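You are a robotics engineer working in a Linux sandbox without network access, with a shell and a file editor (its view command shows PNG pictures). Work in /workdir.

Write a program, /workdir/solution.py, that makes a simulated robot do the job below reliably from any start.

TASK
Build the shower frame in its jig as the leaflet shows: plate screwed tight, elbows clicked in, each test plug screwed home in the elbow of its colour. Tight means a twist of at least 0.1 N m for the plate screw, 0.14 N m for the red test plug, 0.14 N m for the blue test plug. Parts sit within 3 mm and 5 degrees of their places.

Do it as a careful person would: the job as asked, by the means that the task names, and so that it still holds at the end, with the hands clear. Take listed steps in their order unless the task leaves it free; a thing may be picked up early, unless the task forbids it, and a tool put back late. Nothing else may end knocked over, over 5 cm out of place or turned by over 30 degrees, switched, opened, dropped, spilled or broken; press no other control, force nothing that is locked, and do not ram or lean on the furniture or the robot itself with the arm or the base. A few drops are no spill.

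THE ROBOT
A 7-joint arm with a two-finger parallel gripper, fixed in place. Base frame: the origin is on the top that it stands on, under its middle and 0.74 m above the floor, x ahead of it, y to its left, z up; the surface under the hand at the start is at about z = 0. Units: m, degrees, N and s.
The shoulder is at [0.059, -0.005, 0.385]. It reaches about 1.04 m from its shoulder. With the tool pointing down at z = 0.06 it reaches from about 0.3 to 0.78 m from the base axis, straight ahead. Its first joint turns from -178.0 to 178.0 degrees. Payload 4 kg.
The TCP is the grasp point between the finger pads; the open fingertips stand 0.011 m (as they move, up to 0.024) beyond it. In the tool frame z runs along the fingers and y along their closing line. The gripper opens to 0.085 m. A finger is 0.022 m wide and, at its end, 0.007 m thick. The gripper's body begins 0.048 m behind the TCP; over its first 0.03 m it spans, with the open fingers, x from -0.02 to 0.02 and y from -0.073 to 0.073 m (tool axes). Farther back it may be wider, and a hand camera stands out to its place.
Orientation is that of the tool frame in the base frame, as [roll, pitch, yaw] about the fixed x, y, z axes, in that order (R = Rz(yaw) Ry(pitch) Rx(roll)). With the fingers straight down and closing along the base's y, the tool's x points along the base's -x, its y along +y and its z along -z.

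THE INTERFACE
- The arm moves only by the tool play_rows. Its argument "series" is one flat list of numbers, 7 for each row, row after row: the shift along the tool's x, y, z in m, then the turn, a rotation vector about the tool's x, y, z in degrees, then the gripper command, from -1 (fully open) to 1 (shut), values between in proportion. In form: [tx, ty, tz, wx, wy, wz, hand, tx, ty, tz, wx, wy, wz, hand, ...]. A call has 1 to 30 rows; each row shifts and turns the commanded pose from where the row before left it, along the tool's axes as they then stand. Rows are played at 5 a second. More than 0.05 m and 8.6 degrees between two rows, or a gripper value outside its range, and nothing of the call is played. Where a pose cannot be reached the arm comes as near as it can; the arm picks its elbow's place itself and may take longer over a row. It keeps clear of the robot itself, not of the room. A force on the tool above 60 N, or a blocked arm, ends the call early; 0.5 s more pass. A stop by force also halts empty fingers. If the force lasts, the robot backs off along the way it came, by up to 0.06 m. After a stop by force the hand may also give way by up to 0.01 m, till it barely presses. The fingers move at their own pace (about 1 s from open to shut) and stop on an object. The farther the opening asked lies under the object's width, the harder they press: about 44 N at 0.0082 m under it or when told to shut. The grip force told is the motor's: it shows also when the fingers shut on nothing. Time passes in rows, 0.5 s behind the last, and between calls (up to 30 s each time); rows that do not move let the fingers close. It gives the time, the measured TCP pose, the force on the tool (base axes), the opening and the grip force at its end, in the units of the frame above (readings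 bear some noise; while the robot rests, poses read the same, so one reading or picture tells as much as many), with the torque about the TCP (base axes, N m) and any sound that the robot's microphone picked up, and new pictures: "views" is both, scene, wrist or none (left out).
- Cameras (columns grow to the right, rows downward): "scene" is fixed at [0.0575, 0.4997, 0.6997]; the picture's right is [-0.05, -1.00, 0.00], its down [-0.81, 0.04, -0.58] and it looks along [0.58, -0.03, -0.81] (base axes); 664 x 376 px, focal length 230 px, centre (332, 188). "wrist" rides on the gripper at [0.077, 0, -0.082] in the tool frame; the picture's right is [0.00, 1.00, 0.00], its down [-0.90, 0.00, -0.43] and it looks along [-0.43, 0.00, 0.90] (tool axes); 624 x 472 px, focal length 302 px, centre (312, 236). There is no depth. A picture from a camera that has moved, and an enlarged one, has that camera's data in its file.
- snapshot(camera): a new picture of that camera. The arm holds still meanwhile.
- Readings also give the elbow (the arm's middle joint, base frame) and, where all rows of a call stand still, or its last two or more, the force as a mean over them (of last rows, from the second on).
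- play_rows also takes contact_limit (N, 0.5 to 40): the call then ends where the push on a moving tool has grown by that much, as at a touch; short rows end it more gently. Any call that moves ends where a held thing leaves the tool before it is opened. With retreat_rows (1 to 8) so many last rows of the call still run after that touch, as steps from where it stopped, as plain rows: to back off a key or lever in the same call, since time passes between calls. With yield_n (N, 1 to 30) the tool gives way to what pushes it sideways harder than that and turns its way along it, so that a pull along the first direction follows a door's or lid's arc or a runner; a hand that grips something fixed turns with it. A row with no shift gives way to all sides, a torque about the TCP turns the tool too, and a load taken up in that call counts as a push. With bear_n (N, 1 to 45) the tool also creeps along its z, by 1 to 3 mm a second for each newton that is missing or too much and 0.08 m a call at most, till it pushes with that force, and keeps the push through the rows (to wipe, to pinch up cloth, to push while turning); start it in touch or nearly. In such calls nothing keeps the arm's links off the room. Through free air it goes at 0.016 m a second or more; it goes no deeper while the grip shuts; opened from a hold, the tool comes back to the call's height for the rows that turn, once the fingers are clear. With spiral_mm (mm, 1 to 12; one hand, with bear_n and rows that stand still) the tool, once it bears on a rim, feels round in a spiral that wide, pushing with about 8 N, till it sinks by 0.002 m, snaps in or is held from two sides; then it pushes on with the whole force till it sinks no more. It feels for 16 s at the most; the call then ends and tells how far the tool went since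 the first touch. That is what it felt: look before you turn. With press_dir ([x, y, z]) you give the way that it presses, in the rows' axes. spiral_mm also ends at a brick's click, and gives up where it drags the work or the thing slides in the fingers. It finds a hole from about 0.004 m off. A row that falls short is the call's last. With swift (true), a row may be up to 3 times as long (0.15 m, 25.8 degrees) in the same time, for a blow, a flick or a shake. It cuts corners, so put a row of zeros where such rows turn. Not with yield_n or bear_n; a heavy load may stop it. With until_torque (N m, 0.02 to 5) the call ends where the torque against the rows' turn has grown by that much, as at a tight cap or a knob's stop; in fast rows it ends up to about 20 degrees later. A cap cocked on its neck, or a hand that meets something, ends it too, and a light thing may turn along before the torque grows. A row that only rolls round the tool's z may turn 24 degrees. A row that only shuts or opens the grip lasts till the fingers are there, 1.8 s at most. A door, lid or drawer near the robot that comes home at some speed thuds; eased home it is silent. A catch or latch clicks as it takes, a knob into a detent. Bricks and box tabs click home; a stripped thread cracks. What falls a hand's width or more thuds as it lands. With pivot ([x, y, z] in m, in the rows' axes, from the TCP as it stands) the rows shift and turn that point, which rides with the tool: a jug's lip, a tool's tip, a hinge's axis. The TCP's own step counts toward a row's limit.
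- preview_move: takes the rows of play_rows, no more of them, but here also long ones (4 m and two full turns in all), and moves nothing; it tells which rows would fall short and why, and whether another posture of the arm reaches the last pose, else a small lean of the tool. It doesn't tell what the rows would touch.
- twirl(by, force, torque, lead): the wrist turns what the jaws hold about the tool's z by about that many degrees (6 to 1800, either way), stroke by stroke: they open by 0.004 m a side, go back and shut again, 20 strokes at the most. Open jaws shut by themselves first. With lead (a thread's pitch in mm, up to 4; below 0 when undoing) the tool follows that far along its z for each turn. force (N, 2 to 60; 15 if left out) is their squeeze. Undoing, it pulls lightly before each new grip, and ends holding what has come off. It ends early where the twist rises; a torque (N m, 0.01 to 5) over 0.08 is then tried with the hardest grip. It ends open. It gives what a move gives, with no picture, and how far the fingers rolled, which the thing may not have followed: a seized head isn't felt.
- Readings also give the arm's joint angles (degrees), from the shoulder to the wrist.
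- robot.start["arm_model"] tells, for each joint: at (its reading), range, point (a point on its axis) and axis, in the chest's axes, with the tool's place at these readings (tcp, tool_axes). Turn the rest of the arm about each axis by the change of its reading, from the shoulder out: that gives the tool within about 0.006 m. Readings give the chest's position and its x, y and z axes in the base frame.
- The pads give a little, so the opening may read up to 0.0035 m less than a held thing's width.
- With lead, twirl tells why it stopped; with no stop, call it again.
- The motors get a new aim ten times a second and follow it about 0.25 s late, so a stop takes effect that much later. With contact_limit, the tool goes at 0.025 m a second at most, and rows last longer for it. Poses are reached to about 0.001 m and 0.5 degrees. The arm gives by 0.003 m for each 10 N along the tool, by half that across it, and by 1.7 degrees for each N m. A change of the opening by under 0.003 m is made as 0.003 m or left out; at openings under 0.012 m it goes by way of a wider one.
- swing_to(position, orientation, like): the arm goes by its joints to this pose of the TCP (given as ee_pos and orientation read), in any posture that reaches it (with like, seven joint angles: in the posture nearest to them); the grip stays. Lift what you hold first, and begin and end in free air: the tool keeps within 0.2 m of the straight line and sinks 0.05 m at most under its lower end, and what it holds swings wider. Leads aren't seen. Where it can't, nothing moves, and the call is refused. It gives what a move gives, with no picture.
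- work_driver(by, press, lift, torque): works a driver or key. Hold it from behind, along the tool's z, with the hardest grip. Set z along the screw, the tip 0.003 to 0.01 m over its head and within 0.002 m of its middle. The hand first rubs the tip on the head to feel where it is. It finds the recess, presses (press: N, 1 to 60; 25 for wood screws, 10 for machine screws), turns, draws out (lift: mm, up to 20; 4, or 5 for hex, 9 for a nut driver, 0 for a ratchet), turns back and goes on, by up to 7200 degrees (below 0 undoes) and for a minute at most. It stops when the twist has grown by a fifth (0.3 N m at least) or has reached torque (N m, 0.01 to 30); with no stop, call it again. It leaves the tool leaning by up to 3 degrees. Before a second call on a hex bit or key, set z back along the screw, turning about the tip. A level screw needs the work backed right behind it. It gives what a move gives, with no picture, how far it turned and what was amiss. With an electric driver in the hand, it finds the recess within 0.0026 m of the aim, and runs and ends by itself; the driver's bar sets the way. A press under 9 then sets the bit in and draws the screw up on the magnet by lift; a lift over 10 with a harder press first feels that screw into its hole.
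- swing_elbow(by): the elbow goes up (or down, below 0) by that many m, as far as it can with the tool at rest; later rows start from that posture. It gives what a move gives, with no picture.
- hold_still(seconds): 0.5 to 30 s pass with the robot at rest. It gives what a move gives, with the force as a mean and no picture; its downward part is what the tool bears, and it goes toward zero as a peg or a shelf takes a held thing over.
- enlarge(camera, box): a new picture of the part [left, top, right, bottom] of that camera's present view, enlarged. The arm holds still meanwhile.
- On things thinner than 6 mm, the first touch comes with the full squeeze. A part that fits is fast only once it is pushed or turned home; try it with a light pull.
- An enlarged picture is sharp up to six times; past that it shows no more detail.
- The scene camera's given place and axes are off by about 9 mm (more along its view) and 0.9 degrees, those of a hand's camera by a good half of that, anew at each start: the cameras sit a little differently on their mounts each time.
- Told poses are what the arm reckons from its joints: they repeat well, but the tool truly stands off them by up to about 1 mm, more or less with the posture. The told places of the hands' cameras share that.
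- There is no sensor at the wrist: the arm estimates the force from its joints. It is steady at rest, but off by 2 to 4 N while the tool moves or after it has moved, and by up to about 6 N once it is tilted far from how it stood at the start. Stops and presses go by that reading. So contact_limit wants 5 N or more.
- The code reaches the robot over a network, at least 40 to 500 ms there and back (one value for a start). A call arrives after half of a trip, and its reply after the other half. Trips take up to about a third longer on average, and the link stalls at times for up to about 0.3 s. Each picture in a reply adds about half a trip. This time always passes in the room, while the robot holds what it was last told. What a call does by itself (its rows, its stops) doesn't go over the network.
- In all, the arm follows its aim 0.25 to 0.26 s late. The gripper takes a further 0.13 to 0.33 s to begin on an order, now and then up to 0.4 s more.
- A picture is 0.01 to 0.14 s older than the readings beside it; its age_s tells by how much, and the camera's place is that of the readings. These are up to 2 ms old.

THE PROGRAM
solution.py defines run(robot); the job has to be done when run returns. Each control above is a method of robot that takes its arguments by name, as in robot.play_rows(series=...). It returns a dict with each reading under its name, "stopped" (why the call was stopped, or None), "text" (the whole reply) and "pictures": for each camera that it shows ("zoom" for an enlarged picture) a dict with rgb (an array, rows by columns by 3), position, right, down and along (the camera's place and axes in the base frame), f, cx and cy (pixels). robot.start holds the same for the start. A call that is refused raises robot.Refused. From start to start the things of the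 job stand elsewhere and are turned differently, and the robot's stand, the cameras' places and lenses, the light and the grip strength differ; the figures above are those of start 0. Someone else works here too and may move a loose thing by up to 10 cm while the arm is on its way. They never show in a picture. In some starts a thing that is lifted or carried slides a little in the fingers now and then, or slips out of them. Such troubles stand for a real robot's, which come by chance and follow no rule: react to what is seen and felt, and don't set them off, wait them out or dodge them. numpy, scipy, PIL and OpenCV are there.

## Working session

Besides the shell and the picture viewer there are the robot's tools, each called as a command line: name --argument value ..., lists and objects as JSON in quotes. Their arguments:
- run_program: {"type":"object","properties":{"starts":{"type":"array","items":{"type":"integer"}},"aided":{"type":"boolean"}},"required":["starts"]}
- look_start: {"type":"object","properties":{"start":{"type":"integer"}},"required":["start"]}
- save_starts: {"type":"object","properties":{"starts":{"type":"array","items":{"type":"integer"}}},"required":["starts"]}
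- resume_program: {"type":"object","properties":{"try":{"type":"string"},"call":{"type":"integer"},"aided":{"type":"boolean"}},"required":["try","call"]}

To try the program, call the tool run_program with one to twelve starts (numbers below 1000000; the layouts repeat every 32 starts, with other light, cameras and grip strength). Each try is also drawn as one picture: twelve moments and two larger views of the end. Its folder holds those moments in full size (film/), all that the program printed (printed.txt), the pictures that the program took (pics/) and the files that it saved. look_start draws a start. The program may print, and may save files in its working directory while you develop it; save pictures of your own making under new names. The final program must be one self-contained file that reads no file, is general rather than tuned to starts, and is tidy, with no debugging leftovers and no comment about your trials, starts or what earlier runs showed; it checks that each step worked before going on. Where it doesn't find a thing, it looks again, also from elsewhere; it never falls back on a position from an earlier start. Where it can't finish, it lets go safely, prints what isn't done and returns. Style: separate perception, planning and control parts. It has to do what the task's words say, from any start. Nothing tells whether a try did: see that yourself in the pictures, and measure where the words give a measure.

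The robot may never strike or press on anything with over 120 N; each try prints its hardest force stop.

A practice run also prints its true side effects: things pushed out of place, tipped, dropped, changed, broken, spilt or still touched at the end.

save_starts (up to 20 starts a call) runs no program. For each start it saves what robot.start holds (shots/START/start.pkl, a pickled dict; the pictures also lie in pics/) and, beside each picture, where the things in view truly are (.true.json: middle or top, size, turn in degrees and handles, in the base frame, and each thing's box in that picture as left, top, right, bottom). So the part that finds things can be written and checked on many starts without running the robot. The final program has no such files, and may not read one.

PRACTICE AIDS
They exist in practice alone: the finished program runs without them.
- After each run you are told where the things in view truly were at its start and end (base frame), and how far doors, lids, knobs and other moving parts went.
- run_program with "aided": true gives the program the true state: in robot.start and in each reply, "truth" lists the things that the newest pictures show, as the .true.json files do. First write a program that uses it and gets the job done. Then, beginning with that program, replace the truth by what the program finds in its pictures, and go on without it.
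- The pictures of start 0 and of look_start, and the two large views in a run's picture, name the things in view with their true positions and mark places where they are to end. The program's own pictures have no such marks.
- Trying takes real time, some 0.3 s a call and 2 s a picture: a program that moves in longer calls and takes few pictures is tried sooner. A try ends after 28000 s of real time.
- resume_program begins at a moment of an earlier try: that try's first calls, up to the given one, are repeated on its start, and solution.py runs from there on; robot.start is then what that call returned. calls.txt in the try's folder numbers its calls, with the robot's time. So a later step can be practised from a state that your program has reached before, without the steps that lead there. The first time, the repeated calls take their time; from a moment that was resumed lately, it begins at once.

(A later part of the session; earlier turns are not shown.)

```bash
cd /workdir && ls && wc -l src/*.py && cat src/40_planning.py
```

```text
dev
pics
runs
shots
solution.py
src
start0
   231 src/10_geometry.py
   159 src/20_parts.py
    50 src/22_patterns.py
   240 src/30_perception.py
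   114 src/32_finding.py
   118 src/33_tumbled.py
   129 src/34_scene.py
   315 src/40_planning.py
   114 src/42_grasps.py
   110 src/50_control.py
   356 src/60_skills.py
   351 src/70_job.py
  2287 total


# =============================================================================
# Planning: what the arm can reach, what the hand would hit, and ways between poses
# =============================================================================

FULL_OPENING = 0.085


def paced(poses, step):
    """Rows along a chain of poses that start and end gently, at most step metres each."""
    costs = [1e-9]
    for a, b in zip(poses, poses[1:]):
        distance, angle = gap(a, b)
        rolled = angle_between(a[:3, 2], b[:3, 2]) < 0.05 and distance < 0.01 * MM
        costs.append(max(distance / step, angle / (16 if rolled else min(8, 300 * step)), 1e-9))
    marks = np.cumsum(costs)
    count = int(np.ceil(marks[-1] + 2))
    speed = np.minimum(1, np.minimum(np.arange(count) + 1, count - np.arange(count)) / 3)
    rows = []
    for mark in np.cumsum(speed) / speed.sum() * marks[-1]:
        i = int(np.clip(np.searchsorted(marks, mark), 1, len(poses) - 1))
        rows.append(blend(poses[i - 1], poses[i], np.clip(1 - (marks[i] - mark) / costs[i], 0, 1)))
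    return rows


class Reach:
    """The arm as two links between the shoulder and the wrist, and the hand beyond that."""

    def __init__(self, start):
        model = start["arm_model"]
        points = np.array(model["point"]) + start["chest position"]
        self.shoulder = np.r_[points[0, :2], points[1, 2]]
        self.upper = np.linalg.norm(points[3] - points[1])
        self.fore = np.linalg.norm(points[5] - points[3])
        self.hand = np.linalg.norm(np.array(model["tcp"]) - model["point"][5])

    def azimuth(self, point):
        return heading(point - self.shoulder)

    def polar(self, radius, azimuth, height, roll=0.0, lean=(0.0, 0.0)):
        """A pose as the first joint sees it. The hand points down, but for a lean round the radius and across it."""
        return (flat(*self.shoulder[:2], height, azimuth) @ twist([radius, 0, 0, *np.radians(lean), 0])
                @ tool_down((0, 0, 0), roll))

    def at_radius(self, pose, radius):
        outward = (pose[:3, 3] - self.shoulder) * (1, 1, 0)
        return shift(*(radius * unit(outward) - outward)) @ pose

    def pose_of(self, joints):
        """About the pose of the tool at some joint angles."""
        pose = shift(*self.shoulder) @ turn(EZ, joints[0])
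        for length, bend, spin in zip((self.upper, self.fore, self.hand), joints[1::2], joints[2::2]):
            pose = pose @ turn(EY, bend) @ shift(z=length) @ turn(EZ, -spin)
        return pose @ turn(EZ, 180)

    def posture(self, pose, like=None):
        """About the joint angles for a pose with the elbow up, and the places of elbow and wrist; None out of reach.

        The wrist has two ways to stand: it takes the one nearer to like, or else the one farther from its ends.
        """
        wrist = pose[:3, 3] - self.hand * pose[:3, 2]
        offset = wrist - self.shoulder
        span = np.linalg.norm(offset)
        cosine = (span ** 2 - self.upper ** 2 - self.fore ** 2) / (2 * self.upper * self.fore)
        if not np.cos(np.radians(142)) < cosine < np.cos(np.radians(16)):
            return None
        fold = np.arccos(cosine)
        lean = np.arccos(offset[2] / span) - np.arctan2(self.fore * np.sin(fold), self.upper + self.fore * cosine)
        upper = turn(EZ, heading(offset)) @ turn(EY, np.degrees(lean))
        hand = inv(upper @ turn(EY, np.degrees(fold))) @ pose @ turn(EZ, 180)
        side, bend = heading(hand[:3, 2]), np.degrees(np.arccos(np.clip(hand[2, 2], -1, 1)))
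        roll = heading((turn(EY, -bend) @ turn(EZ, -side) @ hand)[:3, 0])
        ways = wrap(np.array([(-side, bend, -roll), (180 - side, -bend, 180 - roll)]))
        way = ways[np.abs(ways - (0 if like is None else like[4:])).max(1).argmin()]
        joints = np.r_[heading(offset), np.degrees(lean), 0, np.degrees(fold), way]
        return joints, self.shoulder + self.upper * upper[:3, 2], wrist

    def carry_on(self, joints, poses):
        """The joint angles to which some come as the tool goes along a chain of poses."""
        for pose in sampled(poses)[1:]:
            joints = self.posture(pose, joints)[0]
        return joints

    def sweep(self, a, b):
        """The poses that the tool passes as the joints go evenly from one set of angles to another."""
        return [self.pose_of(joints) for joints in np.linspace(a, b, 2 + int(np.abs(b - a) @ (4, 4, 2, 3, 2, 2, 1) / 12))]

    def hops(self, a, b):
        """Joint angles at which to pause between two sets, so that the tool neither sags nor swings wide."""
        points = np.array([pose[:3, 3] for pose in self.sweep(a, b)])
        if (np.linalg.norm(points - np.linspace(points[0], points[-1], len(points)), axis=1).max() < 0.12
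                and points[:, 2].min() > points[[0, -1], 2].min() - 0.03):
            return [b]
        return self.hops(a, (a + b) / 2) + self.hops((a + b) / 2, b)

    def strain(self, pose):
        """How awkward a pose is: about 0 if easy, 1 if near a limit, infinite if out of reach."""
        posture = self.posture(pose)
        if posture is None:
            return np.inf
        azimuth, _, _, fold, side, bend, roll = posture[0]
        winding = max(abs(wrap(side + roll)), abs(side), abs(roll))
        if winding > 160 or abs(bend) > 108 or abs(azimuth) > 125:
            return np.inf
        return float(ramp(winding, 90, 160) ** 2 * 3 + ramp(fold, 135, 142) + ramp(fold, 40, 16)
                     + ramp(abs(bend), 85, 108) + ramp(abs(np.sin(np.radians(side)) * bend), 25, 80))


def distance_between(shape, pose, other, other_pose, horizon):
    """About the gap between two shapes, or the horizon if it is wider than that."""
    nearest = horizon
    for a, b, relative in ((shape, other, inv(other_pose) @ pose), (other, shape, inv(pose) @ other_pose)):
        points = apply(relative, a.probes)
        low, high = b.bounds
        if np.any(points.min(0) > high + horizon) or np.any(points.max(0) < low - horizon):
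            return horizon
        points = points[np.all((points > low - horizon) & (points < high + horizon), axis=1)]
        if len(points):
            nearest = min(nearest, b.distance(points).min())
    return nearest


class Planner:
    """Chooses grasps, places to look from and ways, among the things of the scene."""

    HORIZON = 0.02

    def __init__(self, reach, scene):
        self.reach, self.scene = reach, scene
        self.failed = []

    def clearance(self, tool, opening, load=None, ignore=(), bench=True):
        """The least gap from the hand, its load and the forearm to all that isn't ignored."""
        scene, posture = self.scene, self.reach.posture(tool)
        if posture is None:
            return -np.inf
        moving = [(hand_shape(round(opening, 3), True), tool)]
        if load:
            moving.append((load.thing.shape, tool @ load.hold))
        standing = scene.bodies(*ignore, load and load.thing)
        if scene.jig.pose is not None:
            standing.append((scene.room, scene.jig.pose))
        gaps = [distance_between(*a, *b, self.HORIZON) for a in moving for b in standing]
        forearm = np.linspace(posture[1], posture[2], 6)
        gaps += [(shape.distance(apply(inv(pose), forearm)) - np.linspace(swing, 0.06, 6)).min() for shape, pose in standing
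                 for other, swing in ((scene.room, 0.12), (scene.leaflet.shape, 0.06)) if shape is other]
        if bench:
            gaps += [apply(pose, shape.probes)[:, 2].min() - scene.level for shape, pose in moving]
        return min(gaps)

    def is_free(self, poses, margin, *state, **options):
        return (all(np.isfinite(self.reach.strain(pose)) for pose in poses[1:])
                and all(self.clearance(pose, *state, **options) >= margin for pose in poses))

    def cruising_height(self, tool, opening, load):
        """The height of the TCP at which the hand and its load pass over anything loose on the bench."""
        lowest = apply(tool, hand_shape(round(opening, 3), True).probes)[:, 2].min()
        if load:
            lowest = min(lowest, apply(tool @ load.hold, load.thing.shape.probes)[:, 2].min())
        return self.scene.level + 0.085 + tool[2, 3] - lowest

    def climb(self, pose, height, *state):
        """A chain of poses from a pose up to a height, if need be out from under something."""
        top = shift(z=max(0, height - pose[2, 3])) @ pose
        margin = min(self.clearance(pose, *state) - 1 * MM, 3 * MM)
        outward = unit(pose[:3, 3] * (1, 1, 0))
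        for aside in (0, 0.02, 0.04, 0.07, -0.03, -0.06):
            for first in ((0.005, 0.025) if aside else (0,)):
                low = shift(z=min(first, top[2, 3] - pose[2, 3])) @ pose
                chain = [pose, low, shift(*(aside * outward)) @ low, shift(*(aside * outward)) @ top]
                if self.is_free(sampled(chain), margin, *state):
                    return chain
        return None

    def route(self, start, joints, goal, *state):
        """A free way for the hand: a chain of poses up, joint angles to swing through, and a chain of poses down."""
        reach = self.reach
        floor = max(self.cruising_height(pose, *state) for pose in (start, goal))
        margin = min(0.015, *(self.clearance(pose, *state) - 1 * MM for pose in (start, goal)))
        if np.all(np.less(gap(start, goal), (0.06, 20))) and self.is_free(sampled([start, goal]), margin, *state):
            return [start], [], [start, goal]
        for height in floor + np.array([0, 0.02, 0.04, 0.07, 0.1, 0.15, 0.22]):
            up, down = self.climb(start, height, *state), self.climb(goal, height, *state)
            if up is None or down is None or reach.posture(goal) is None:
                continue
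            ends = reach.carry_on(joints, up), reach.carry_on(reach.posture(goal)[0], down)
            room = np.clip(min(self.clearance(leg[-1], *state) for leg in (up, down)) - 5 * MM, 4 * MM, 0.015)
            for radius in (None, 0.42, 0.34, 0.5):
                stops = [reach.posture(reach.at_radius(leg[-1], radius), end) for leg, end in zip((up, down), ends) if radius]
                if all(stops):
                    stops = [ends[0], *(stop[0] for stop in stops), ends[1]]
                    arc = [pose for a, b in zip(stops, stops[1:]) for pose in reach.sweep(a, b)[1:]]
                    if (all(pose[2, 3] > self.cruising_height(pose, *state) - 0.015 for pose in arc)
                            and all(self.clearance(pose, *state) > room for pose in arc)):
                        return up, [hop for a, b in zip(stops, stops[1:]) for hop in reach.hops(a, b)], down[::-1]
        raise NoWay("found no free way for the hand")

    def viewpoints(self, point, distance, near, mount):
        """Poses from which the camera sees a point from above, those nearest to a given pose first."""
        options = []
        azimuth = self.reach.azimuth(point)
        leans = ((0, 0), (0, -20), (0, 20), (0, -40), (24, 0), (-24, 0))
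        for roll, lean in itertools.product(range(-120, 121, 30), leans):
            tool = self.reach.polar(0.4, azimuth, 0, roll, lean)
            tool[:3, 3] = point - tool[:3, :3] @ (mount[:3, 3] + distance * turn(EY, -17)[:3, 2])
            cost = self.effort(tool) + np.hypot(*lean) / 25 + gap(near, tool)[1] / 120
            options.append((cost, len(options), tool))
        return (tool for cost, _, tool in sorted(options)
                if np.isfinite(cost) and self.clearance(tool, FULL_OPENING) > 0.015)

    def effort(self, tool):
        """How awkward it is to work at a pose and to rise from it; more so where the like has failed before."""
        if tool[2, 2] > -0.5:
            return np.inf
        failures = sum(gap(tool, other)[0] < 8 * MM and np.abs(np.diag(inv(other) @ tool)[:3]).min() > 0.985
                       for other in self.failed)
        return max(self.reach.strain(tool), min(3, 0.5 * self.reach.strain(shift(z=0.08) @ tool))) + 2 * failures

    def choose(self, thing, grasps, seats, limit=np.inf):
        """The easiest grasp with which a thing can be taken and put on one of its seats: (grasp, seat, opening)."""
        options = []
        for grasp in grasps:
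            cost = grasp.cost + self.effort(grasp.on(thing))
            if cost < limit:
                options += [(cost + self.effort(seat @ grasp.tool), len(options) + i, grasp, seat)
                            for i, seat in enumerate(seats)]
        best, rooms = None, {}
        for cost, _, grasp, seat in sorted(options):
            if cost >= limit:
                break
            for spare in grasp.spares:
                opening = min(grasp.width + 2 * spare, FULL_OPENING)
                if (id(grasp), spare) not in rooms:
                    rooms[id(grasp), spare] = self.room_for(thing, grasp.on(thing), grasp.width, opening)
                room = rooms[id(grasp), spare]
                if room > 0.7 * MM:
                    room = min(room, self.room_for(thing, seat @ grasp.tool, grasp.width, min(opening, grasp.width + 8 * MM)))
                total = cost + 3 * ramp(min(room, spare), 5 * MM, 0) ** 2
                if room > 0.7 * MM and total < limit:
                    best, limit = (grasp, seat, opening), total
        return best

    def righting(self, thing, tool, width):
        """How to let a thing go so that it ends on its foot, if the hand allows: a cost and its pose over z = 0."""
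        hand = apply(tool, hand_shape(round(min(width + 10 * MM, FULL_OPENING), 3), True).probes)
        ups, back = [thing.pose[2, :3]], -tool[:3, 2]
        if thing not in self.scene.screws:
            across = unit(EZ - back * back[2]) if abs(back[2]) < 0.98 else tool[:3, 1]
            ups = [np.cos(angle) * back + np.sin(angle) * across
                   for angle in np.linspace(0, np.radians(angle_between(back, EZ)), 19) if angle < np.radians(80)]
        options = []
        for up in ups:
            foot = (thing.shape.probes @ up).min()
            fall = max(0, foot - (hand @ up).min())
            cost = angle_between(up, EZ) / 25 * (len(ups) > 1) + fall / 0.015 + (angle_between(up, back) / 70) ** 2
            options.append((cost, len(options), shift(z=fall - foot) @ stood_on(up)))
        return min(options)[::2]

    def way_to_clear(self, thing, grasps):
        """A grasp with which a badly lying thing can be taken to free bench, and the places for it there."""
        options = []
        for grasp in grasps:
            tool = grasp.on(thing)
            if np.isfinite(self.effort(tool)):
                cost, resting = self.righting(thing, grasp.tool, grasp.width)
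                options.append((cost + grasp.cost + self.effort(tool) + 2 * (1 + tool[2, 2]), len(options), grasp, resting))
        for _, _, grasp, resting in sorted(options):
            tool = grasp.on(thing)
            for spare in grasp.spares:
                opening = min(grasp.width + 2 * spare, FULL_OPENING)
                if self.straddles(thing, tool, grasp.width, opening) and self.room_for(thing, tool, grasp.width, opening) > 2 * MM:
                    grasp = grasp._replace(spares=[spare])
                    spots = self.clear_spots(thing, resting, [grasp], thing.middle)
                    if spots:
                        return grasp, spots
                    break
        raise Trouble(f"found no way to take the {thing.name}")

    def straddles(self, thing, tool, width, opening):
        """Whether the hand gets round a thing and closes on it with nothing but the pads."""
        return all(distance_between(hand_shape(round(wide, 3), True), shift(*rise * way_out(tool)) @ tool,
                                    thing.shape, thing.pose, 5 * MM) > MM
                   for rise, wide in ((0, width + 4 * MM), (0, opening), (0.012, opening), (0.03, opening)))

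    def clear_spots(self, thing, resting, grasps, near):
        """Places on free bench for a thing in its resting pose, with room for the grasps, close to it and a point."""
        options, resting = [], shift(*-apply(resting, thing.shape.filling.mean(0))[:2]) @ resting
        for radius, azimuth, yaw in itertools.product((0.33, 0.4, 0.47, 0.54), range(-70, 91, 8), range(0, 360, 30)):
            x, y, _ = apply(turn(EZ, azimuth), (radius, 0, 0)) + self.reach.shoulder
            pose = flat(x, y, self.scene.level, azimuth + yaw) @ resting
            way = np.linalg.norm(pose[:3, 3] - thing.middle) + np.linalg.norm(pose[:3, 3] - near)
            options.append((2 * way + min(self.effort(pose @ grasp.tool) for grasp in grasps), len(options), pose))
        free = (pose for cost, _, pose in sorted(options) if np.isfinite(cost)
                and self.scene.vacant(apply(pose, thing.shape.probes)[:, :2], thing, margin=0.08).all()
                and all(distance_between(thing.shape, pose, *body, 0.035) >= 0.035 for body in self.scene.bodies(thing))
                and any(self.room_for(thing, pose @ grasp.tool, grasp.width, min(grasp.width + 0.02, FULL_OPENING)) > 0.015
                        for grasp in grasps))
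        return list(itertools.islice(free, 12))

    def room_for(self, thing, tool, width, opening):
        """The least gap round the fingers as they come down to a pose and close."""
        if apply(tool, hand_shape(round(width, 3), True).probes)[:, 2].min() < self.scene.level - 2.5 * MM:
            return -np.inf
        return min(self.clearance(shift(*rise * way_out(tool)) @ tool, wide, ignore=[thing], bench=False)
                   for rise, wide in ((0, opening), (0, width), (0.015, opening), (0.04, opening), (0.08, opening)))


def sampled(chain):
    """Poses close enough together along a chain to check it for collisions."""
    poses = chain[:1]
    for a, b in zip(chain, chain[1:]):
        count = int(np.ceil(max(gap(a, b)[0] / 0.015, gap(a, b)[1] / 5) - 1e-6))
        poses += [blend(a, b, (i + 1) / count) for i in range(count)]
    return poses
```

```bash
cd /workdir && cat src/50_control.py
```

```text
# =============================================================================
# Control: the arm, the fingers and the hand's camera
# =============================================================================

class Arm:
    """Turns poses into rows and keeps the newest readings."""

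    def __init__(self, robot):
        self.robot = robot
        self.order, self.heard = -1.0, []
        self._note(robot.start)
        self.aim = self.pose

    def follow(self, poses, rest=0, wary=True, **options):
        """Plays a row for each pose and then still rows. Tells whether the arm got through."""
        poses = list(poses)
        poses += (poses[-1:] or [self.aim]) * rest
        for first in range(0, len(poses), 30):
            series, chain = [], [self.aim]
            for pose in poses[first:first + 30]:
                step = inv(self.aim) @ pose
                along, about = step[:3, 3].round(4), np.degrees(rotvec(step)).round(2)
                self.aim = self.aim @ twist([*along, *np.radians(about)])
                series += [*along, *about, self.order]
                chain.append(self.aim)
            self._note(self.robot.play_rows(series=[float(v) for v in series], **options))
            if wary and "leant on" in self.reply["text"]:
                self.aim = nearest_on(chain, self.pose)
                passed = np.argmin([np.dot(gap(pose, self.aim), (1, MM)) for pose in chain])
                self.follow(paced([self.aim, *chain[passed::-1]], 0.03), wary=False)
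                raise Trouble("the arm touched something and has backed off")
            distance, angle = gap(self.aim, self.pose)
            if self.stopped or distance > 8 * MM or angle > 3:
                self.aim = self.pose if "measured one" in (self.stopped or "") else nearest_on(chain, self.pose)
                return False
        return True

    def move(self, goal, step=0.04, rest=0, **options):
        """Goes to a pose in a straight line."""
        return self.follow(paced([self.aim, goal], step), rest, **options)

    def swing(self, goal, joints):
        """Goes to a pose by the joints, into the posture nearest to the given one. Tells whether it got there."""
        angles = Rotation.from_matrix(goal[:3, :3]).as_euler("xyz", degrees=True)
        self.call("swing_to", position=goal[:3, 3].tolist(), orientation=angles.tolist(), like=joints.tolist())
        if self.stopped or gap(goal, self.pose)[0] > 8 * MM:
            return False
        self.aim = goal
        return True

    def roll(self, degrees, rate=22.5, rest=0, **options):
        """Turns the hand about its fingers, clockwise as seen from behind, by rate degrees a row at most."""
        count = max(1, int(np.ceil(abs(degrees) / rate)))
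        return self.follow([self.aim @ turn(EZ, degrees * (i + 1) / count) for i in range(count)], rest, **options)

    def bear(self, force):
        """Pushes along the fingers with a force for a moment."""
        self.call("play_rows", series=[0, 0, 0, 0, 0, 0, self.order] * 7, bear_n=force)

    def trust_readings(self):
        """At rest in free air, draws the reckoned aim towards the pose that is read."""
        share = np.clip(gap(self.aim, self.pose)[0] / (1.5 * MM), 0.25, 0.9)
        position = blend(self.aim, self.pose, share)[:3, 3]
        self.aim = blend(self.aim, self.pose, 0.3)
        self.aim[:3, 3] = position

    def settle(self, goal):
        """Goes to a pose in free air, a second time if it lands beside it."""
        for _ in range(3):
            self.move(goal, 0.008, rest=1)
            self.trust_readings()
            if np.hypot(*(goal - self.pose)[:2, 3]) < 0.7 * MM:
                return

    def grip(self, opening):
        order = float(np.clip(1 - 2 * opening / FULL_OPENING, -1, 1))
        if order != self.order or abs(opening - self.opening) > 2 * MM:
            self.order = order
            self.follow([], rest=1)

    def call(self, control, **arguments):
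        """Uses a control that moves the arm by itself."""
        self._note(getattr(self.robot, control)(**arguments))
        self.aim = self.pose

    def picture(self, box=None):
        reply = self.robot.snapshot(camera="wrist") if box is None else self.robot.enlarge(camera="wrist", box=box)
        self._listen(reply)
        return reply["pictures"]["wrist" if box is None else "zoom"]

    def _listen(self, reply):
        self.heard += re.findall("[a-z]+", str(reply.get("heard", "")))

    def _note(self, reply):
        self.reply = reply
        self.pose = shift(*reply["ee_pos"])
        self.pose[:3, :3] = Rotation.from_euler("xyz", reply["orientation"], degrees=True).as_matrix()
        self.opening, self.joints = reply["gripper_width"], np.array(reply["joint angles"], float)
        self.force = np.array(reply.get("mean force", reply["force"]))
        self.stopped = reply.get("stopped")
        self._listen(reply)


def nearest_on(chain, pose):
    """Where on a chain of commanded poses the arm has stopped, or its own pose if that is far off."""
    options = [blend(a, b, share) for a, b in zip(chain, chain[1:]) for share in np.linspace(0, 1, 9)]
    best = min(options, key=lambda option: np.dot(gap(option, pose), (1, MM)))
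    return best if np.dot(gap(best, pose), (1, MM)) < 5 * MM else pose
```

```bash
cd /workdir && cat src/60_skills.py
```

```text
# =============================================================================
# Skills: looking, finding, picking up and putting down
# =============================================================================

class Looker:
    """Takes the hand about by free ways and keeps the scene up to date."""

    def __init__(self, robot):
        self.arm, self.camera, self.scene = Arm(robot), Camera(), Scene()
        self.reach = Reach(robot.start)
        self.planner = Planner(self.reach, self.scene)
        self.first_picture = robot.start["pictures"]["wrist"]
        self.load, self.overview, self.specks = None, [], []

    def travel(self, goal):
        """Takes the hand to a pose by a free way."""
        arm, step = self.arm, 0.03 if self.load else 0.042
        for _ in range(6):
            up, hops, down = self.planner.route(arm.aim, arm.joints, goal, arm.opening, self.load)
            if gap(up[0], up[-1])[0] > 5 * MM:
                arm.follow(paced(up, step))
                self.check_load()
                continue
            there = all(arm.swing(self.reach.pose_of(joints), joints) for joints in hops)
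            if there and np.any(np.greater(gap(down[0], goal), (0.01 * MM, 0.01))):
                there = arm.follow(paced(down, step), rest=2)
            self.check_load()
            if there:
                return arm.trust_readings()
        raise Trouble(f"the arm didn't get through: {arm.stopped or 'it fell short'}")

    def visit(self, spots):
        """Takes the open hand to the first of some poses to which there is a free way."""
        self.arm.grip(FULL_OPENING)
        for spot in itertools.islice(spots, 8):
            with contextlib.suppress(NoWay):
                return self.travel(spot)
        raise NoWay("found no place to look from")

    def check_load(self):
        if self.load and self.arm.opening < self.load.width - min(4 * MM, self.load.width / 2):
            thing, hold, _ = self.load
            thing.pose, self.load = self.arm.pose @ hold, None
            thing.pose[2, 3], thing.lost = self.scene.level, True
            raise Trouble(f"the {thing.name} has left the fingers")

    def look(self, point=None, radius=None):
        """A view from where the hand is, enlarged round a point if a radius is given."""
        state = self.arm.pose, self.arm.opening, self.camera, self.load
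        box = radius and View(self.first_picture, *state).box_round(point + np.vstack([np.eye(3), -np.eye(3)]) * radius)
        return View(self.arm.picture(box), *state)

    def look_at(self, thing):
        """A view that is enlarged if the thing is small."""
        return self.look() if thing.size > 0.06 else self.look(thing.middle, thing.size / 2 + 8 * MM)

    def look_down_at(self, point, distance, radius=None):
        """A view from about straight over a point."""
        self.visit(self.planner.viewpoints(point, distance, self.arm.aim, self.camera.mount))
        return self.look(point, radius)

    def sweep(self, azimuths, roll, leans):
        for azimuth, lean in zip(azimuths, itertools.cycle(leans)):
            self.travel(self.reach.polar(0.36, azimuth, 0.36, roll, (lean, -10)))
            self.overview.append(self.look())

    def overlook(self):
        """Sweeps the camera over the whole bench, there and back."""
        scene, self.overview = self.scene, []
        self.arm.grip(FULL_OPENING)
        self.sweep((80, 50, 20, -10), 90, (18, 0))
        jig = scene.jig.pose
        if jig is None:
            matches = scene.chart(self.overview).match(scene.jig.pattern, scene.jig.yaws, scene.vacant, 1)
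            jig = matches[0][1] if matches else np.eye(4)
        ahead = heading(jig[:3, 0])
        self.sweep(np.arange(-40, ahead - 71, -30), 90, (0,))
        self.sweep(np.linspace(ahead - 75, min(ahead + 78, 85), 6), -90, (-18, -18, 0, -18, -8, -8))
        return self.overview

    def survey(self):
        """Calibrates the camera and finds the jig and the kit."""
        arm, scene = self.arm, self.scene
        arm.move(shift(z=max(0, 0.36 - arm.pose[2, 3])) @ arm.pose)
        self.overlook()
        scene.level = self.camera.calibrate(self.overview)
        chart = scene.chart(self.overview)
        if not scene.search(chart, scene.jig):
            raise Trouble("can't find the jig")
        for thing in scene.things:
            if thing.pattern and thing.pose is None:
                scene.search(chart, thing)
        self.specks = scene.specks(chart)
        if all(stud.pose is not None for stud in scene.studs):
            scene.studs.sort(key=lambda stud: stud.pose[:3, 3] @ scene.jig.pose[:3, 1])

    def views_round(self, point, distance, count=3, apart=15):
        """Views of a spot from a few sides, which lie so many degrees apart."""
        views, mount = [], self.camera.mount
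        self.arm.grip(FULL_OPENING)
        for spot in self.planner.viewpoints(point, distance, self.arm.aim, mount):
            eye = (spot @ mount)[:3, 3]
            if all(angle_between(eye - point, view.pose[:3, 3] - point) > apart for view in views):
                with contextlib.suppress(NoWay):
                    self.travel(spot)
                    views.append(self.look())
            if len(views) == count:
                break
        if not views:
            raise NoWay("found no place to look from")
        return views

    def hunt(self, thing):
        """Finds a thing that isn't where it was, or whose place isn't known."""
        last, near = thing.pose, None if thing.pose is None else thing.middle
        thing.pose = None
        try:
            found = self.hunt_screw(thing, near) if thing in self.scene.screws else self.hunt_part(thing, near, last)
        finally:
            thing.lost = thing.pose is None
            thing.pose = last if thing.lost else thing.pose
        if not found:
            raise Trouble(f"can't find the {thing.name}")

    def hunt_part(self, thing, near, last):
        """Looks round a point and then all over the bench: for the thing on its foot, and else on any side."""
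        scene = self.scene
        for centre, span in [(near, 0.25)] * (near is not None) + [(scene.jig.pose[:3, 3], 0.7)]:
            views = self.views_round(centre, 0.36, 4) if centre is near else self.overlook()
            if scene.search(scene.chart(views, centre[:2], (span + 0.1, span + 0.1)), thing, 0.68 * (thing.colours is not None)):
                return True
            if centre is near and scene.search_from(views, thing, [last], 0.6):
                return True
            if thing.colours is not None:
                spot = scene.guess(views, thing, centre[:2], span)
                views = self.views_round(spot, 0.19 + 0.45 * thing.size, 5, 28)
                if scene.search_anyhow(views, thing, spot[:2], 0.06 + 0.6 * thing.size):
                    return True
        return False

    def hunt_screw(self, screw, near):
        """Takes a close look at one speck after another."""
        scene = self.scene

        def specks():
            if near is not None:
                yield from scene.specks(scene.chart(self.views_round(near, 0.27), near[:2], (0.2, 0.2)))[:4]
            while self.specks:
                yield self.specks.pop(0)
            yield from scene.specks(scene.chart(self.overlook()))

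        for point in specks():
            with contextlib.suppress(NoWay):
                if scene.vacant(point[None, :2])[0] and scene.search_screw(screw, point, [self.look_down_at(point, 0.17, 0.025)]):
                    return True
        return False

    def refit(self, thing, views, reach, height=1.0, frame=None, tilt=0.0):
        """Corrects a thing's pose, which may be off by reach and height millimetres. Tells whether it showed."""
        others = self.scene.bodies(thing, self.load and self.load.thing)
        slack = (reach * MM, reach * MM, height * MM, tilt, tilt, min(15, np.degrees(2 * reach * MM / thing.size)))
        found = fit(thing.shape, thing.pose, views, slack, others, shift(*thing.middle) if frame is None else frame)
        if found.support > thing.sure and found.count > 30:
            thing.pose = found.pose
            return True
        return False

    def sight(self, thing, tool):
        """Views a thing from near, if it can be done with the hand turned like the given tool pose."""
        distance, mount = 0.15 + 0.5 * thing.size, self.camera.mount
        spots = [shift(*(thing.middle - apply(tool, mount[:3, 3] + scale * distance * turn(EY, -22)[:3, 2]))) @ tool
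                 for scale in (1, 1.15, 0.9, 1.4)]
        self.visit(spot for spot in itertools.chain(spots, self.planner.viewpoints(thing.middle, distance, tool, mount))
                   if self.planner.effort(spot) < 2.5 and self.planner.clearance(spot, FULL_OPENING) > 0.015)
        return self.look_at(thing)


class Handler(Looker):
    """Picks things up and sets them down."""

    def fetch(self, thing, grasps, seats, **how):
        """Takes a thing up for one of the seats, by way of free bench if it lies badly. Returns that seat's number."""
        planner, screw = self.planner, thing in self.scene.screws
        for moved in range(4):
            if thing.pose is None or thing.lost:
                self.hunt(thing)
            if planner.choose(thing, grasps, seats, 3 if screw and not moved else np.inf):
                break
            if screw:
                spots = planner.clear_spots(thing, lying_screw(0, 0, 0, 0), grasps[:1], seats[0][:3, 3])
                self.set_down(spots[self.pick(thing, lying_screw_grasps(), spots, **how)])
            else:
                grasp, spots = planner.way_to_clear(thing, tumbled_grasps(thing.name))
                self.set_down(spots[self.pick(thing, [grasp], spots)])
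        return self.pick(thing, grasps, seats, **how)

    def approach(self, thing, grasps, seats):
        """Brings the open fingers over a thing, looking as they go. Returns the grasp, the seat and the way left."""
        def plan():
            choice = self.planner.choose(thing, grasps, seats)
            if choice is None:
                raise Trouble(f"found no way to take the {thing.name}")
            return choice

        for _ in range(3):
            if thing.pose is None or thing.lost:
                self.hunt(thing)
            thing.lost = not self.refit(thing, [self.sight(thing, plan()[0].on(thing))], 8, 1.5)
            if thing.lost:
                continue
            grasp, seat, opening = plan()
            tool, body = grasp.on(thing), apply(thing.pose, thing.shape.probes)
            near = body[np.linalg.norm(body - tool[:3, 3], axis=1) < 0.12]
            rise = (near[:, 2].max() + 0.012 - apply(tool, hand_shape(round(opening, 3)).probes)[:, 2].min()) * way_out(tool)
            self.arm.grip(opening)
            self.planner.failed.append(tool)
            self.travel(shift(*rise) @ tool)
            thing.lost = not self.refit(thing, [self.look_at(thing)], 3)
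            if not thing.lost:
                return grasp, seat, rise
        raise Trouble(f"the {thing.name} isn't where it was seen")

    def pick(self, thing, grasps, seats, feel=False, height=0.012):
        """Takes a thing up so that it can go on one of the seats. Returns that seat's number.

        With feel, the fingertips go down till they touch what the thing lies on.
        """
        arm = self.arm
        grasp, seat, rise = self.approach(thing, grasps, seats)
        tool = grasp.on(thing)
        arm.settle(shift(*rise) @ tool)
        if arm.move(shift(z=4 * MM * feel) @ tool, 0.005, contact_limit=9) and feel:
            arm.move(shift(z=-3 * MM) @ tool, 0.0015, contact_limit=6)
            thing.pose[2, 3] += np.clip((arm.pose - tool)[2, 3], -1.5 * MM, 1.5 * MM)
        if (arm.pose - tool)[2, 3] > 3 * MM:
            raise Trouble(f"the fingers met something on their way down to the {thing.name}")
        self.lift(thing, grasp, height)
        self.planner.failed.pop()
        return [other is seat for other in seats].index(True)

    def lift(self, thing, grasp, height):
        """Shuts the fingers on a thing, raises it a little and sees how it sits."""
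        arm = self.arm
        arm.grip(0)
        if arm.opening < 3 * MM if grasp.rough else abs(arm.opening + 1.2 * MM - grasp.width) > 3 * MM:
            raise Trouble(f"the fingers closed to {arm.opening / MM:.0f} mm on the {thing.name}")
        self.load = Load(thing, grasp.askew @ inv(arm.pose) @ thing.pose, 6 * MM if grasp.rough else arm.opening)
        arm.move(shift(z=height) @ arm.aim, 0.008, rest=1)
        if not grasp.rough:
            self.weigh_up(self.look_at_load())

    def look_at_load(self):
        self.check_load()
        self.load.thing.pose = self.arm.pose @ self.load.hold
        return self.look_at(self.load.thing)

    def weigh_up(self, view):
        """Sees how the load sits in the fingers, where it may have slid."""
        thing, hold, width = self.load
        pads = view.tool @ shift(z=fingertip(view.opening) - min(0.01, width / 3))

        def settled(pose, slide, sag):
            return fit(thing.shape, pose, [view], (slide, 1.5 * MM, slide, 1.5, sag, 1.5), frame=pads)

        found = settled(view.tool @ hold, MM, 1.5)
        slid = settled(settled(view.tool @ hold, 2.5 * MM if thing.size < 0.03 else 14 * MM, 10).pose, MM, 1.5)
        found = slid if slid.support > found.support + (0.15 if thing.size < 0.03 else 0.03) else found
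        if found.support < thing.sure:
            raise Trouble(f"can't make out the {thing.name} in the fingers")
        self.load = Load(thing, inv(view.tool) @ found.pose, width)

    def straighten(self, tip):
        """Takes a round load to hang along the fingers, its tip where it was seen, if it nearly does."""
        hold = self.load.hold
        if angle_between(hold[:3, 2], -EZ) < 4:
            straight = tool_down((0, 0, 0), heading(hold[:3, 0]))
            self.load = self.load._replace(hold=shift(*(apply(hold, tip) - apply(straight, tip))) @ straight)

    def line_up(self, seat, height, guides, peeks=()):
        """Brings the load to a height over seat(), which follows the guides as they are seen again."""
        views = []
        for peek in peeks:
            spots = [shift(*np.multiply(peek, scale)) @ shift(z=height) @ seat() @ inv(self.load.hold)
                     for scale in (1, 0.7, 0.4)]
            for spot in [spot for spot in spots if self.planner.is_free([spot, spot], 0.015, self.arm.opening, self.load)][:1]:
                self.travel(spot)
                views.append(self.look())
        self.travel(shift(z=height) @ seat() @ inv(self.load.hold))
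        views.append(self.look_at_load())
        self.weigh_up(views[-1])
        for guide in guides:
            self.refit(guide, views, 2, frame=seat() if len(guides) == 1 else None)

    def lower(self, seat, entry, offsets, force=10, above=1.5 * MM, beyond=2.5 * MM):
        """Sets the load on its seat, slowly from the entry height on. Returns the seat as it was felt.

        Where the load is pushed aside on its way it follows that push; where it meets a rim it tries beside it.
        """
        arm, offsets, followed = self.arm, list(offsets), 0
        place = seat @ shift(*(np.array(offsets.pop(0)) * MM))
        while True:
            tool = place @ inv(self.load.hold)
            arm.settle(shift(z=entry) @ tool)
            arm.move(shift(z=-beyond) @ tool, 0.002, contact_limit=force)
            self.check_load()
            left = arm.pose @ self.load.hold - place
            if left[2, 3] < above:
                return place
            if np.hypot(*left[:2, 3]) > 0.9 * MM and followed < 3:
                place, followed = shift(*(1.3 * left[:2, 3])) @ place, followed + 1
            elif offsets:
                place = seat @ shift(*(np.array(offsets.pop(0)) * MM))
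            else:
                raise Trouble(f"the {self.load.thing.name} stays {left[2, 3] / MM:.0f} mm over its seat")

    def let_go(self, spare=4 * MM, rise=0.05):
        """Opens the fingers and rises clear of the load."""
        arm, (thing, hold, _) = self.arm, self.load
        thing.pose, self.load = arm.pose @ hold, None
        arm.grip(min(FULL_OPENING, max(arm.opening + 2 * spare + 2 * MM, 13 * MM)))
        arm.move(shift(*rise * way_out(arm.aim)) @ arm.aim, 0.02, rest=1)

    def put_aside(self):
        """Sets the load down on free bench."""
        thing, hold, width = self.load
        thing.pose = self.arm.pose @ hold
        resting = self.planner.righting(thing, inv(hold), width)[1]
        spots = self.planner.clear_spots(thing, resting, [Grasp(inv(hold), width, (), 0)], thing.middle)
        if not spots:
            raise Trouble(f"found no free place for the {thing.name}")
        self.set_down(spots[0])

    def set_down(self, spot):
        thing = self.load.thing
        self.travel(shift(z=0.02) @ spot @ inv(self.load.hold))
        self.arm.move(shift(z=-4 * MM) @ spot @ inv(self.load.hold), 0.003, contact_limit=7)
        self.check_load()
        self.let_go()
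        thing.lost = thing not in self.scene.screws

    def press_down(self, tool, opening, forces, done):
        """Presses with the fingertips at a pose, harder and harder till done() tells that it is enough."""
        arm = self.arm
        arm.grip(opening)
        self.travel(shift(z=0.012) @ tool)
        if not arm.move(shift(z=-5 * MM) @ tool, 0.002, contact_limit=6):
            for force in forces:
                if not done():
                    arm.bear(force)
            if not done():
                arm.move(shift(z=-2.5 * MM) @ arm.aim, 0.001, rest=2)
            arm.bear(2)
        arm.move(shift(z=0.04) @ arm.aim, 0.01)
        return done()
```

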